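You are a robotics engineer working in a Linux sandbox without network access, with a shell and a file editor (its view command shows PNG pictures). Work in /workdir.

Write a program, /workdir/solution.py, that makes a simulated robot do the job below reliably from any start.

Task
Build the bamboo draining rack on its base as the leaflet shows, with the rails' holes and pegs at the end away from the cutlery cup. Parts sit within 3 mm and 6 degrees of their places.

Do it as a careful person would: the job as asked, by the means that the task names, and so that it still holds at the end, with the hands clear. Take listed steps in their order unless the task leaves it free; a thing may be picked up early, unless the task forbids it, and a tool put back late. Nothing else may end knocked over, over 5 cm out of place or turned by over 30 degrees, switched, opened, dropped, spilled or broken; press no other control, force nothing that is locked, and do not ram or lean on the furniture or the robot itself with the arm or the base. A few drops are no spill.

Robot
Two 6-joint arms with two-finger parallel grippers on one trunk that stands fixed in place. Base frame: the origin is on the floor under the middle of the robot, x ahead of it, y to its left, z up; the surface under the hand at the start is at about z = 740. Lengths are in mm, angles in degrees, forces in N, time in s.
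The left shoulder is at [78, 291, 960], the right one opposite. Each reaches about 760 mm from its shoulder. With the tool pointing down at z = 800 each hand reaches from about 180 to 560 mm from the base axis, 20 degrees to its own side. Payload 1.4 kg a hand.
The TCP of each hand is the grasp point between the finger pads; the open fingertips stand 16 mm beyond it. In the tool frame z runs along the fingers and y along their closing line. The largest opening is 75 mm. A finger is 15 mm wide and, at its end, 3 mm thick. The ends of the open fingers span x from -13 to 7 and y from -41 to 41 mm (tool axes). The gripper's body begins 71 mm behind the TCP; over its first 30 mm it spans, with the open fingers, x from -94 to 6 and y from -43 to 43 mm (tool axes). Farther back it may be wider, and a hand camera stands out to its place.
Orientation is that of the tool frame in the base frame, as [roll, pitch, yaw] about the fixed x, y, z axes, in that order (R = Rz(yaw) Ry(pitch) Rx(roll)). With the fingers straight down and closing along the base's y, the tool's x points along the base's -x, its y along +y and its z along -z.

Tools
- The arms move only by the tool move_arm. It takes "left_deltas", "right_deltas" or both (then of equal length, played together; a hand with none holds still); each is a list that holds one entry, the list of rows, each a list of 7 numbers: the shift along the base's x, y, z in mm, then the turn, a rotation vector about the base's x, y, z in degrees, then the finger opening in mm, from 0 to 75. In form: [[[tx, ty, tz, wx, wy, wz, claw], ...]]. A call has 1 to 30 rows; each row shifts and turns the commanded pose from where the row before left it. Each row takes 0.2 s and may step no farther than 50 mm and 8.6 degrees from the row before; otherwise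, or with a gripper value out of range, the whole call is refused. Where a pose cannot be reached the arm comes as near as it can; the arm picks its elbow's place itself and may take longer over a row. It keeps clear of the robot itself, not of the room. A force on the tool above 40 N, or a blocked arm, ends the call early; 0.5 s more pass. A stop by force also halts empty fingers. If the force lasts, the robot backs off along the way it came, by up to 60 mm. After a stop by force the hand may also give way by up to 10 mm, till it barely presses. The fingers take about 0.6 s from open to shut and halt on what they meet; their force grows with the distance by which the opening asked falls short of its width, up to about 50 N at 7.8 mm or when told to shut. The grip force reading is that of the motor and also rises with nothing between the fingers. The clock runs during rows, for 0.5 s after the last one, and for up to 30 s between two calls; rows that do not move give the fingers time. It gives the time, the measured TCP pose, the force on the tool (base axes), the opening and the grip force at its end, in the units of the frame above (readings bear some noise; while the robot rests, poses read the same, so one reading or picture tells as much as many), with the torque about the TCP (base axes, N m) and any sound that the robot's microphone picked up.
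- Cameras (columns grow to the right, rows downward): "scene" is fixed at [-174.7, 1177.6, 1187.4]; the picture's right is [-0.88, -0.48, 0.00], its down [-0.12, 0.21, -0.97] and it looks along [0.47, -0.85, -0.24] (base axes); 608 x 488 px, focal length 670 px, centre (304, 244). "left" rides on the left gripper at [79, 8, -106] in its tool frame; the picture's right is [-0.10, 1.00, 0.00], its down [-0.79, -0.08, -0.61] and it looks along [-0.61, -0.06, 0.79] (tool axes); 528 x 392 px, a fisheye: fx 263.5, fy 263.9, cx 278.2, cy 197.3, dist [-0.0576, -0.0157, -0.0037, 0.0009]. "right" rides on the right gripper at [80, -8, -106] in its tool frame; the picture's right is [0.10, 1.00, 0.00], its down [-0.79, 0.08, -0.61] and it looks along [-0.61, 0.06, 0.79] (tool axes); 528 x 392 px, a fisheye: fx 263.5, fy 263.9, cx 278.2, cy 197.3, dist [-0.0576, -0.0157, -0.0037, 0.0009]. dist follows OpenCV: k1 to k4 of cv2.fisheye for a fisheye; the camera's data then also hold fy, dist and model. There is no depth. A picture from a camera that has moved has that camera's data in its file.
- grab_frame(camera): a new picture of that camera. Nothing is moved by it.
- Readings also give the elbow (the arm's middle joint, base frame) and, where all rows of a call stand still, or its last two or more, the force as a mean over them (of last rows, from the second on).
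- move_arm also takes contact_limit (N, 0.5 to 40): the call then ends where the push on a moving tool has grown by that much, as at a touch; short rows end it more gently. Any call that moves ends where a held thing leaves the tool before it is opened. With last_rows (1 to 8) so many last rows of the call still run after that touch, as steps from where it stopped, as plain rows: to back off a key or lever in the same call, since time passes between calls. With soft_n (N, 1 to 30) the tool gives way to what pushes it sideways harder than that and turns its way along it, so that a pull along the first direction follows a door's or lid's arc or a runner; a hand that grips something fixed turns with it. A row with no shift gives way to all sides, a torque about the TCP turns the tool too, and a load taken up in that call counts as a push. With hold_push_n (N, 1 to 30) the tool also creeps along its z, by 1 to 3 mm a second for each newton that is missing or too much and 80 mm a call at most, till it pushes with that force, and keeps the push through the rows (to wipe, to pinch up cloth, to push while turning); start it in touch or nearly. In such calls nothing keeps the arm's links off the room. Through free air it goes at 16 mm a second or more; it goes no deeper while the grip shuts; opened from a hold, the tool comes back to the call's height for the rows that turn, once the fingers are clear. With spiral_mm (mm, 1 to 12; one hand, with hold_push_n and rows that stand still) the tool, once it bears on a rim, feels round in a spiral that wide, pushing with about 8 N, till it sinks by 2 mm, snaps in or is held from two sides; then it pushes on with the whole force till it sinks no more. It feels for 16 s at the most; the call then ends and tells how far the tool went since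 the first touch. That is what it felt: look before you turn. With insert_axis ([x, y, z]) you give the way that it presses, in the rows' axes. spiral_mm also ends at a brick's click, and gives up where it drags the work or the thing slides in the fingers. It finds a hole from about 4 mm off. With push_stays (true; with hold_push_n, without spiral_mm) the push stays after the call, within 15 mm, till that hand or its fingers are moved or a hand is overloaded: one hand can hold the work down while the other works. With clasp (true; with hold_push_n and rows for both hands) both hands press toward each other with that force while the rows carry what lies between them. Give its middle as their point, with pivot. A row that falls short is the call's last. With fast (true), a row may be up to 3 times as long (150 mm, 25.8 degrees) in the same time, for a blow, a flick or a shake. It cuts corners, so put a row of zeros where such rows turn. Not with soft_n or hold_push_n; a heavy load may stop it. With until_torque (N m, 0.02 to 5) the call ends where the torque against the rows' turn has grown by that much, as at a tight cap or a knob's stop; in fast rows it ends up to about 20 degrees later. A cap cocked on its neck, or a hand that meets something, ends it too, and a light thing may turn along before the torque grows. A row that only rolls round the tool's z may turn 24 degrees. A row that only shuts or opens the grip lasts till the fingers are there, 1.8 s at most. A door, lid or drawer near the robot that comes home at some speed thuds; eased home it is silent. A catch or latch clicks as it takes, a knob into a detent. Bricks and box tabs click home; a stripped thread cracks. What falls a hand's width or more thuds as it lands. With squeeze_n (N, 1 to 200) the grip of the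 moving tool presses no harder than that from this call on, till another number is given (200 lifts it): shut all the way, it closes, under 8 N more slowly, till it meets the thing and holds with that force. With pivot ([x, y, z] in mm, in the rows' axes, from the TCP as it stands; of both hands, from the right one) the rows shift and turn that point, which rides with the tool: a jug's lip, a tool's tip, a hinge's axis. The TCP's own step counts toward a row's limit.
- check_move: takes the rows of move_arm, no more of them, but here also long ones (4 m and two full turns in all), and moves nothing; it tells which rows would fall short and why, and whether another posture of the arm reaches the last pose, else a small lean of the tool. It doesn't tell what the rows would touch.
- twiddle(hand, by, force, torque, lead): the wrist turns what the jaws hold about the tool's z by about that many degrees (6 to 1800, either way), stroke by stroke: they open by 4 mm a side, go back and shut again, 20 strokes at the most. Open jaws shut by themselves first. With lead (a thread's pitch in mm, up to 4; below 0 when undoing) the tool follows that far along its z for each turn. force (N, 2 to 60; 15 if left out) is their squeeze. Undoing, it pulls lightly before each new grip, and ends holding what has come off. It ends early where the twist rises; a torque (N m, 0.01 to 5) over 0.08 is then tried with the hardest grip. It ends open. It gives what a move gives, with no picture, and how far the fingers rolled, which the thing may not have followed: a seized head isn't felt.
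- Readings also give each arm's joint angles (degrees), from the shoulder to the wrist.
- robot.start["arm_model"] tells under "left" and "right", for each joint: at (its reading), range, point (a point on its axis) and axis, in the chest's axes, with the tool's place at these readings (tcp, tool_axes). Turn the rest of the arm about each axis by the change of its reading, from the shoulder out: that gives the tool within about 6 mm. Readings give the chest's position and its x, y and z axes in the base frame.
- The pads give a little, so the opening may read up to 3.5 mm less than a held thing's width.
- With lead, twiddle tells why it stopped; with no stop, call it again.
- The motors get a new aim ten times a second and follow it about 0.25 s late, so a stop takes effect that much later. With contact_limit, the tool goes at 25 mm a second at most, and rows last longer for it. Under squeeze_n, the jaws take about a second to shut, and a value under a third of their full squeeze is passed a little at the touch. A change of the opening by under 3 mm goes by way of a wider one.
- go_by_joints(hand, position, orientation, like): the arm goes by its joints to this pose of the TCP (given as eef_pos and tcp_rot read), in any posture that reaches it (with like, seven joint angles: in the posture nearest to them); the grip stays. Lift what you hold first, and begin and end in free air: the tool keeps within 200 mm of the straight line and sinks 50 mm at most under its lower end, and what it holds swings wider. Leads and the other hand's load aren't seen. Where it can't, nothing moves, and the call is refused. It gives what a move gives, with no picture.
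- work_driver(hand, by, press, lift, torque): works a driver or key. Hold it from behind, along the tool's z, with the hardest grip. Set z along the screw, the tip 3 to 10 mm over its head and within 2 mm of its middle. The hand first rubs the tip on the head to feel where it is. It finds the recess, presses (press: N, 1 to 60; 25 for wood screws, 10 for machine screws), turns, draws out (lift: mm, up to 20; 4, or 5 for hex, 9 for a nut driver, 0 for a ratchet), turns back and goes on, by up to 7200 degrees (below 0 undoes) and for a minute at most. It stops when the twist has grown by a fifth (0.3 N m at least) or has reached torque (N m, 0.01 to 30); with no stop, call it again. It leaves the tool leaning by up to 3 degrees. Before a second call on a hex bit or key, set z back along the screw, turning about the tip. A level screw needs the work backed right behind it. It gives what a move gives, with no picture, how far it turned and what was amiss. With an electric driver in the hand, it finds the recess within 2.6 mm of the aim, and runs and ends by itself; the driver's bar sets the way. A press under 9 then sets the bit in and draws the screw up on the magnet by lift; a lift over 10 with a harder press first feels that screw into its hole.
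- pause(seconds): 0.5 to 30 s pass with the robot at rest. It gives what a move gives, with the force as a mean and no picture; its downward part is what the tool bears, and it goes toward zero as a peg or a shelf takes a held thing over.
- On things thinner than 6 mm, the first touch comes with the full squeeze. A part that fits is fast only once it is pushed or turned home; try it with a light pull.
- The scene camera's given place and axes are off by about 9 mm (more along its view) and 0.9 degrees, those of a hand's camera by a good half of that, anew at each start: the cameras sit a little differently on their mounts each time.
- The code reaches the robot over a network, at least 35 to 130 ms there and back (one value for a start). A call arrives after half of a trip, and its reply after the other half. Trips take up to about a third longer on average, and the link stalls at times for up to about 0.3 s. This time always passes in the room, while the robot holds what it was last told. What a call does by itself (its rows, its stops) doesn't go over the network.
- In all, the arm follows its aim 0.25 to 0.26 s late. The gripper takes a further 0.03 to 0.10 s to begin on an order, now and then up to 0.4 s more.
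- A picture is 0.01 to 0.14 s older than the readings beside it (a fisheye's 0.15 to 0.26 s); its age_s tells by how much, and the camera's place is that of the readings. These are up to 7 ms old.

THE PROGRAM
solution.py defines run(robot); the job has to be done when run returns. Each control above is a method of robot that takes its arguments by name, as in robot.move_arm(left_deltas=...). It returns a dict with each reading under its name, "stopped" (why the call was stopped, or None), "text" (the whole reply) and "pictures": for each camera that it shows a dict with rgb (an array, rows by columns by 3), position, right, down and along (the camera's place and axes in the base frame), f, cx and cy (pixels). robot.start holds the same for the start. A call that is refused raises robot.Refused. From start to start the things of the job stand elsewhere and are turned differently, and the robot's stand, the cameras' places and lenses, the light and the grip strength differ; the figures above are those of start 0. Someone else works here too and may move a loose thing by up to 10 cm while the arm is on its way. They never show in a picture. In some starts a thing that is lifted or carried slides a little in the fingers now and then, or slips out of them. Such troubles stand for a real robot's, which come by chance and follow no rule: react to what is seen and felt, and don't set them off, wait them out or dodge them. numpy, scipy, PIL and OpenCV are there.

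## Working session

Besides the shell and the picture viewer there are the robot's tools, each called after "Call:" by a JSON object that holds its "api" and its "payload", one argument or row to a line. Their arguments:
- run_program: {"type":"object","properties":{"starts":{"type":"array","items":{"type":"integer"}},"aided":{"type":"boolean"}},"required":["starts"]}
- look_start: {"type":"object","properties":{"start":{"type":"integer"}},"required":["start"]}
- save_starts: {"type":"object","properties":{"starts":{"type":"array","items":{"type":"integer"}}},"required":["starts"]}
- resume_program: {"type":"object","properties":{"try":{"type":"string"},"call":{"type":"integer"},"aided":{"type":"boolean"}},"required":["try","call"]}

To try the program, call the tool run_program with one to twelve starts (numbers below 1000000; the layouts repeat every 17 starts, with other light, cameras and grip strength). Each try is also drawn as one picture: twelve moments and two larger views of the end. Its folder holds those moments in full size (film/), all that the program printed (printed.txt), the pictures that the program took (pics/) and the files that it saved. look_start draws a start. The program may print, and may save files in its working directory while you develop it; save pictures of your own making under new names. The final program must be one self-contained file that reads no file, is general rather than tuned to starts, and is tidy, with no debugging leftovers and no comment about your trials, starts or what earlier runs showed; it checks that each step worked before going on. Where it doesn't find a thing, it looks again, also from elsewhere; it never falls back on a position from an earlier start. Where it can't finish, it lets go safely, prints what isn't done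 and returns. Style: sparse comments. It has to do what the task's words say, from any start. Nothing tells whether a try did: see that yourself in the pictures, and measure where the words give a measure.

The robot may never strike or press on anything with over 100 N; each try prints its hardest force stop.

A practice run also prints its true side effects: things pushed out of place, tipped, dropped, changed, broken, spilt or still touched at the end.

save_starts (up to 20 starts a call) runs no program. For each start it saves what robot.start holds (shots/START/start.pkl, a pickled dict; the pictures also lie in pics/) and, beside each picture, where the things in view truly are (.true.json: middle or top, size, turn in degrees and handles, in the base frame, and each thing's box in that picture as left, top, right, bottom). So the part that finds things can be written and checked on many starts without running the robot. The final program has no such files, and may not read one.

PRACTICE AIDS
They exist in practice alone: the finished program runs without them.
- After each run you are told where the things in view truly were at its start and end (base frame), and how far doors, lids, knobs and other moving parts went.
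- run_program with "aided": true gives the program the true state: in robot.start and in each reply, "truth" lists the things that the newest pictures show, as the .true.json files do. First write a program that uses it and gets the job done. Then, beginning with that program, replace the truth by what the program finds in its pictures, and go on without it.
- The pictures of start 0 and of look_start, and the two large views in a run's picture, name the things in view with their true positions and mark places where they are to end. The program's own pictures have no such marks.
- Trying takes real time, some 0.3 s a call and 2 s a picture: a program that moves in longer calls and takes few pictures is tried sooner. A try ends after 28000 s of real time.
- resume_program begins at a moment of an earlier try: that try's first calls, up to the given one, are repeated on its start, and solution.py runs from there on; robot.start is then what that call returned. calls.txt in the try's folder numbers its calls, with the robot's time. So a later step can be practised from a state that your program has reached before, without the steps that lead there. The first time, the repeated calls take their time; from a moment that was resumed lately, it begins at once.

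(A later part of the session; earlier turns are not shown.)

View /workdir/runs/030_start421/film.png

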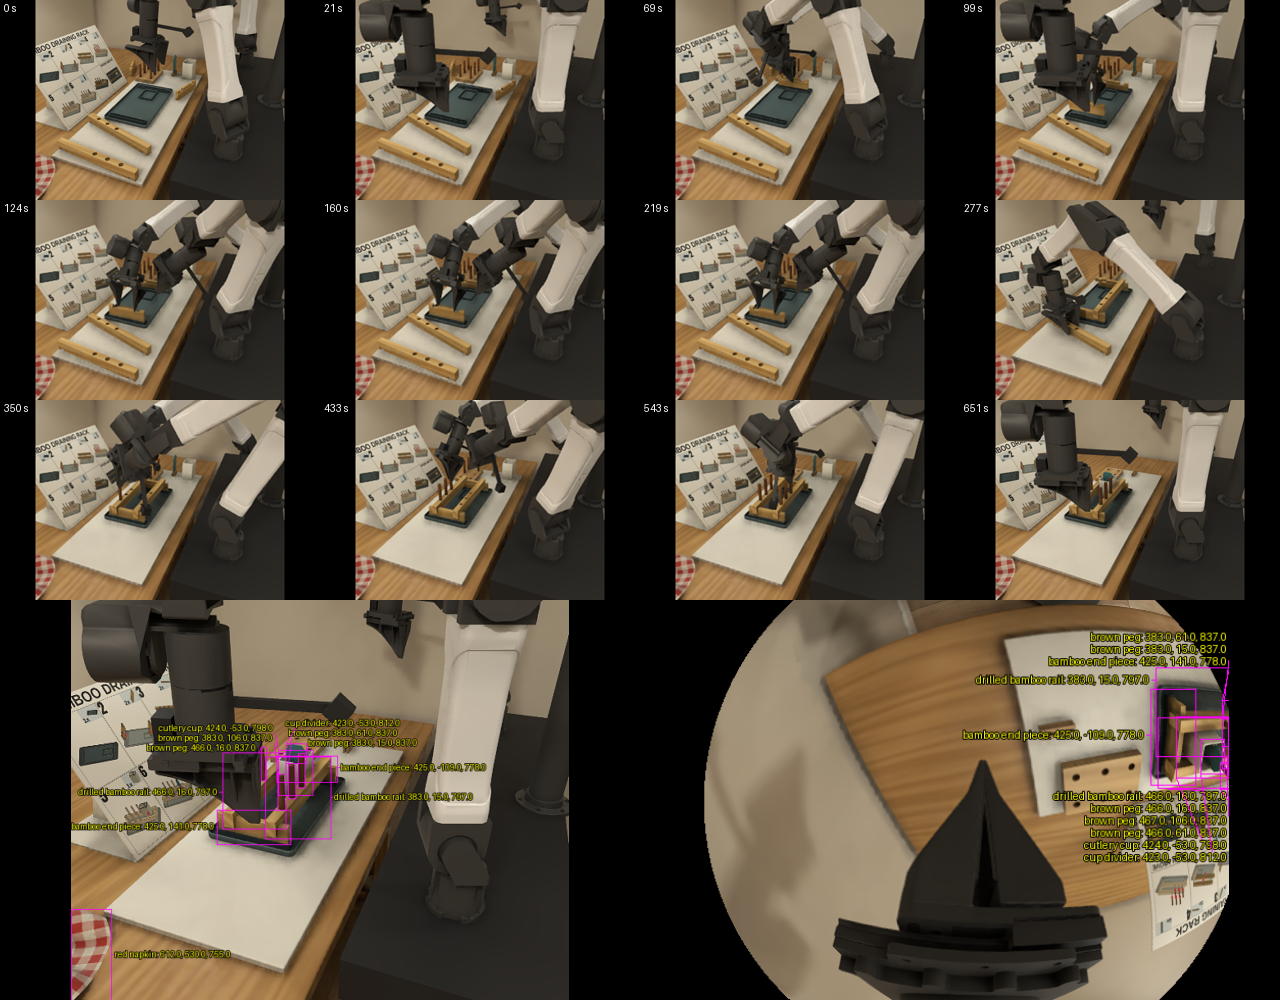

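View /workdir/runs/030_start415/film.png

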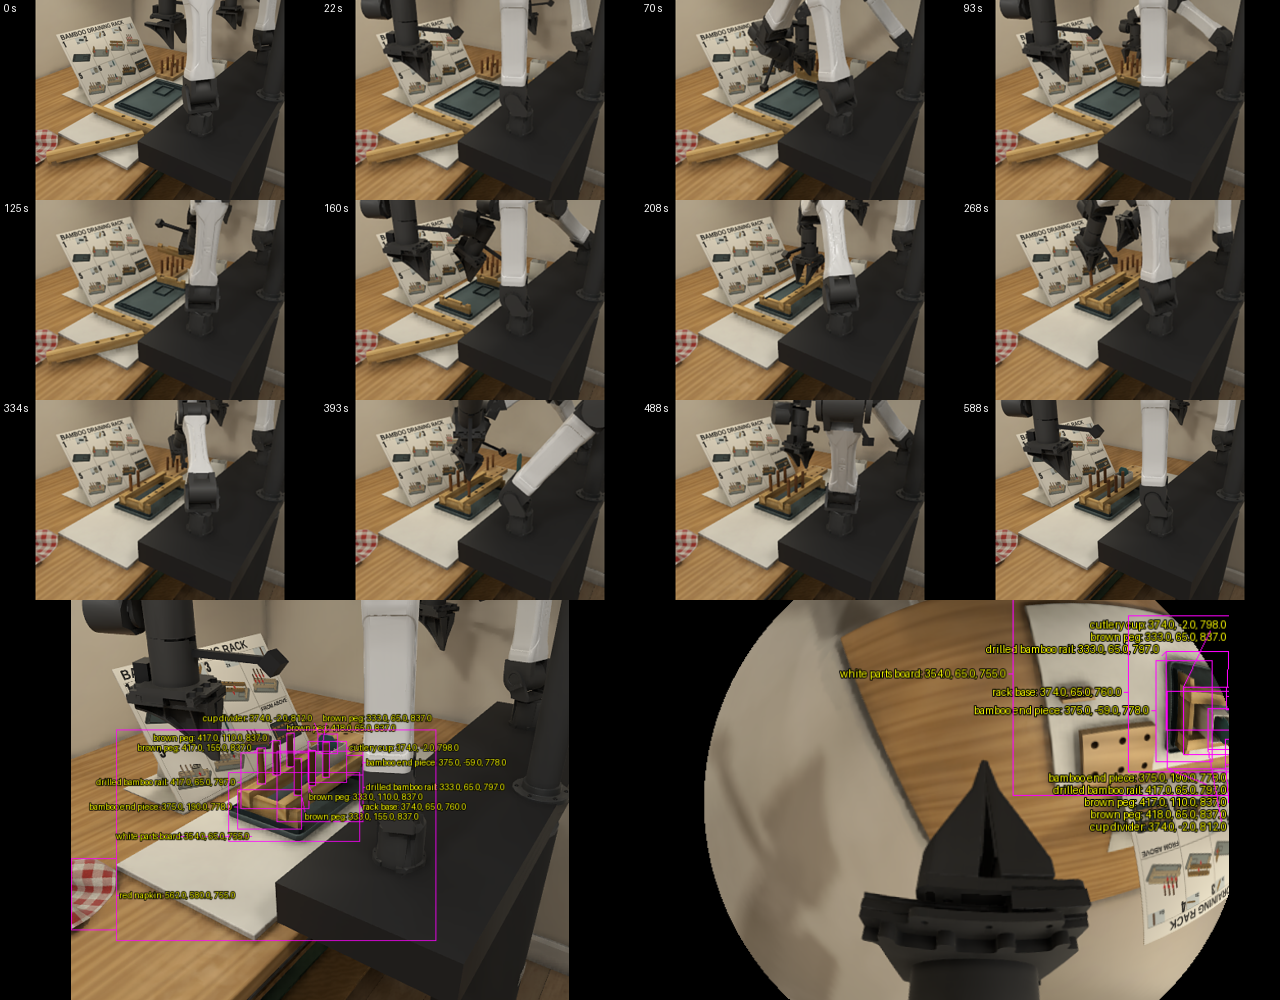

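```bash
cd /workdir && cat vp.py; ls runs/030_start415; for r in 030_start415 030_start421; do echo == $r; sed -n 1,110p runs/$r/calls.txt | cut -c1-70 | grep -v "move_arm" | tr '\n' ';' | cut -c1-2500; echo; done; ls runs/030_start415/pics | grep png | head -50 | tr '\n' ' '; echo; ls runs/030_start421/pics | grep png | head -60 | tr '\n' ' '; echo; ls runs/030_start271828/pics | grep png | tail -30 | tr '\n' ' '; echo; ls runs/029_start407/pics | grep png | head -60 | tr '\n' ' '
```

```text
# vp.py run zoom cols x0 x1 y0 y1 name...
import cv2,sys,numpy as np
run=sys.argv[1].replace('_','_start'); k=float(sys.argv[2]); cols=int(sys.argv[3]); x0,x1,y0,y1=map(int,sys.argv[4:8]); ims=[]
for n in sys.argv[8:]:
    im=cv2.imread('/workdir/runs/%s/pics/%s_%s.png'%(run,n[:-1],{'l':'left','r':'right'}[n[-1]]))[y0:y1,x0:x1]
    im=cv2.resize(im,None,fx=k,fy=k,interpolation=cv2.INTER_AREA if k<1 else cv2.INTER_CUBIC); cv2.putText(im,n,(3,18),0,.6,(0,255,255),2); ims.append(im)
ims+=[0*ims[0]]*(-len(ims)%cols)
cv2.imwrite('/workdir/v/a.png',np.vstack([np.hstack(ims[i:i+cols]) for i in range(0,len(ims),cols)]))
calls.txt
film
film.png
pics
printed.txt
solution.py
== 030_start415
1 1.0 s grab_frame;2 1.2 s grab_frame;3 1.4 s grab_frame;4 1.5 s grab_frame;7 5.9 s grab_frame;8 6.2 s grab_frame;10 8.7 s grab_frame;12 11.1 s grab_frame;15 16.5 s grab_frame;16 16.7 s grab_frame;18 19.2 s grab_frame;20 21.9 s grab_frame;22 24.3 s grab_frame;24 26.7 s grab_frame;26 54.5 s grab_frame;28 57.0 s grab_frame;34 69.6 s grab_frame;35 69.7 s grab_frame;42 80.3 s grab_frame;43 80.5 s grab_frame;46 90.9 s grab_frame;48 93.2 s grab_frame;52 103.6 s grab_frame;55 111.5 s grab_frame;57 114.3 s grab_frame;66 133.6 s grab_frame;73 143.8 s grab_frame;76 148.4 s grab_frame;78 152.5 s grab_frame;81 160.2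 s grab_frame;83 164.2 s grab_frame;86 172.4 s grab_frame;88 175.0 s grab_frame;94 191.7 s grab_frame;95 191.9 s grab_frame;102 203.1 s grab_frame;103 203.2 s grab_frame;106 212.2 s grab_frame;108 214.8 s grab_frame;

== 030_start421
1 1.0 s grab_frame;2 1.2 s grab_frame;3 1.4 s grab_frame;4 1.5 s grab_frame;7 5.9 s grab_frame;8 6.2 s grab_frame;10 8.9 s grab_frame;12 11.3 s grab_frame;15 16.5 s grab_frame;16 16.7 s grab_frame;18 19.1 s grab_frame;20 21.5 s grab_frame;22 23.5 s grab_frame;24 25.6 s grab_frame;26 51.0 s grab_frame;28 53.5 s grab_frame;34 67.3 s grab_frame;35 67.4 s grab_frame;42 77.7 s grab_frame;43 77.8 s grab_frame;46 86.5 s grab_frame;47 86.8 s grab_frame;49 89.2 s grab_frame;54 102.5 s grab_frame;55 102.6 s grab_frame;61 113.1 s grab_frame;62 113.2 s grab_frame;69 126.2 s grab_frame;70 126.3 s grab_frame;77 139.4 s grab_frame;78 139.5 s grab_frame;85 152.9 s grab_frame;86 153.0 s grab_frame;96 177.9 s grab_frame;99 181.2 s grab_frame;101 185.2 s grab_frame;104 195.0 s grab_frame;106 198.7 s grab_frame;110 212.1 s grab_frame;

000_left.png 000_right.png 000_scene.png 001_left.png 002_right.png 003_left.png 004_right.png 008_left.png 009_left.png 011_left.png 014_left.png 018_right.png 019_right.png 021_right.png 024_right.png 026_right.png 028_right.png 031_right.png 033_right.png 041_right.png 042_left.png 051_right.png 052_left.png 056_right.png 059_right.png 064_right.png 068_left.png 070_left.png 082_left.png 090_left.png 094_left.png 096_left.png 100_right.png 102_right.png 106_left.png 108_left.png 115_left.png 116_right.png 124_left.png 125_right.png 129_left.png 131_left.png 137_left.png 138_right.png 146_left.png 147_right.png 151_left.png 153_left.png 161_left.png 162_right.png 
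000_left.png 000_right.png 000_scene.png 001_left.png 002_right.png 003_left.png 004_right.png 008_left.png 009_left.png 011_left.png 014_left.png 018_right.png 019_right.png 021_right.png 024_right.png 026_right.png 028_right.png 031_right.png 033_right.png 041_right.png 042_left.png 051_right.png 052_left.png 056_right.png 057_right.png 060_right.png 066_right.png 067_left.png 075_right.png 076_left.png 085_right.png 086_left.png 094_right.png 095_left.png 104_right.png 105_left.png 117_right.png 120_right.png 123_right.png 127_left.png 129_left.png 134_right.png 135_left.png 143_right.png 144_left.png 148_left.png 150_left.png 156_left.png 157_right.png 165_left.png 166_right.png 169_left.png 171_left.png 180_left.png 181_right.png 188_left.png 189_right.png 193_right.png 195_right.png 200_right.png 
230_right.png 235_right.png 236_left.png 246_right.png 247_left.png 250_right.png 253_right.png 260_right.png 261_left.png 271_right.png 272_left.png 275_right.png 279_right.png 281_right.png 284_left.png 286_left.png 290_right.png 292_right.png 297_right.png 298_left.png 306_right.png 307_left.png 310_right.png 312_right.png 319_right.png 320_left.png 327_right.png 328_left.png 331_right.png 333_right.png 
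000_left.png 000_right.png 000_scene.png 001_left.png 002_right.png 003_left.png 004_right.png 008_left.png 009_left.png 011_left.png 014_left.png 018_right.png 019_right.png 021_right.png 024_right.png 026_right.png 028_right.png 031_right.png 033_right.png 042_right.png 043_left.png 052_right.png 053_left.png 057_left.png 060_left.png 066_left.png 067_right.png 079_left.png 080_right.png 084_left.png 087_left.png 090_left.png 094_right.png 096_right.png 100_left.png 102_left.png 109_left.png 110_right.png 118_left.png 119_right.png 123_left.png 125_left.png 131_left.png 132_right.png 140_left.png 141_right.png 145_right.png 147_right.png 154_right.png 155_left.png 165_right.png 166_left.png 169_right.png 172_right.png 179_right.png 180_left.png 187_right.png 188_left.png 197_right.png 198_left.png 
```

```bash
cd /workdir && python3 vp.py 030_271828 0.62 4 0 528 0 392 021r 275r 281r 290r && cp v/a.png v/b1.png && python3 vp.py 029_407 0.62 4 0 528 0 392 011l 084l 090l 100l && cp v/a.png v/b2.png && python3 vp.py 030_415 0.62 4 0 528 0 392 082l 090l 094l 096l && cp v/a.png v/b3.png && ls runs/029_start404/pics | grep png | sed -n 17,36p | tr '\n' ' ' && python3 -c "
import cv2,numpy as np
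cv2.imwrite('v/a.png',np.vstack([cv2.imread('v/b%d.png'%k) for k in (1,2,3)]))"; cmp solution.py runs/030_start415/solution.py && cmp solution.py runs/029_start404/solution.py && echo same; grep -n "open(\|truth\|pickle\|imwrite" solution.py
```

```text
028_right.png 031_right.png 033_right.png 042_right.png 043_left.png 052_right.png 053_left.png 057_right.png 060_right.png 068_right.png 071_right.png 075_left.png 077_left.png 081_right.png 083_right.png 088_right.png 091_left.png 093_left.png 104_left.png 105_right.png same
```

View /workdir/v/a.png

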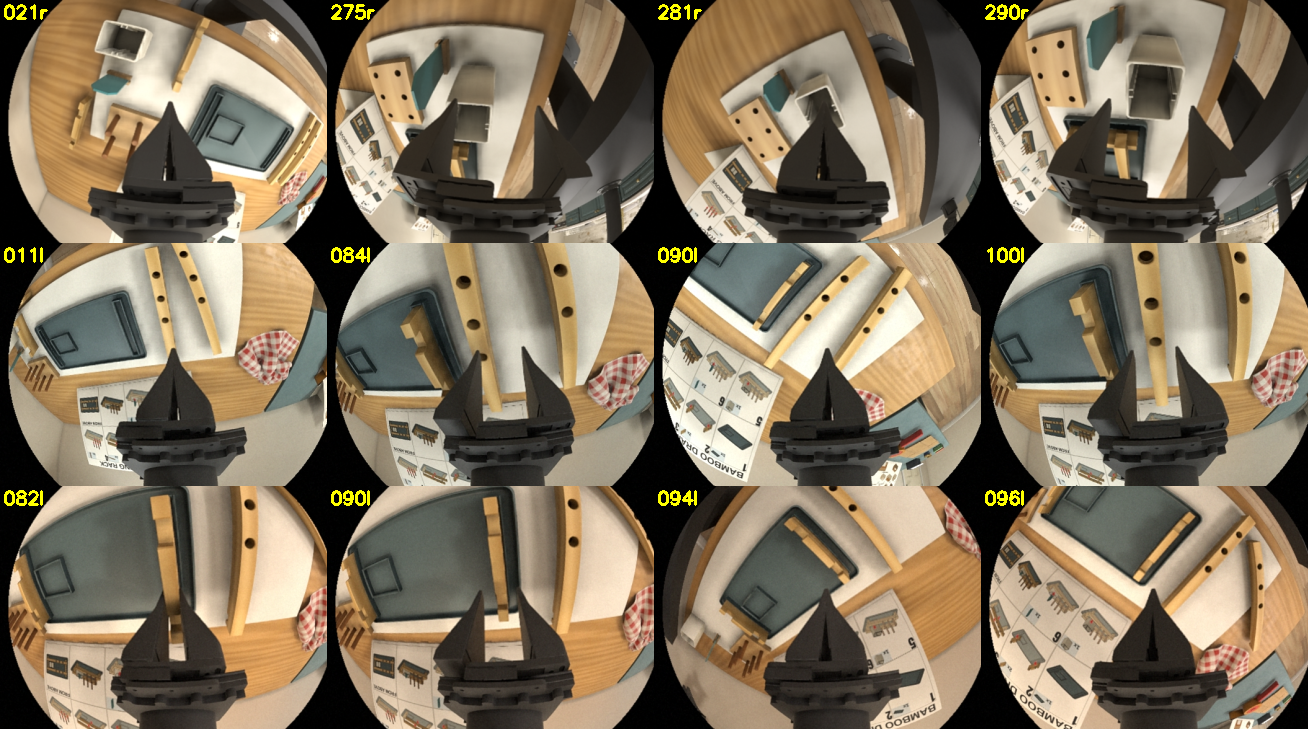

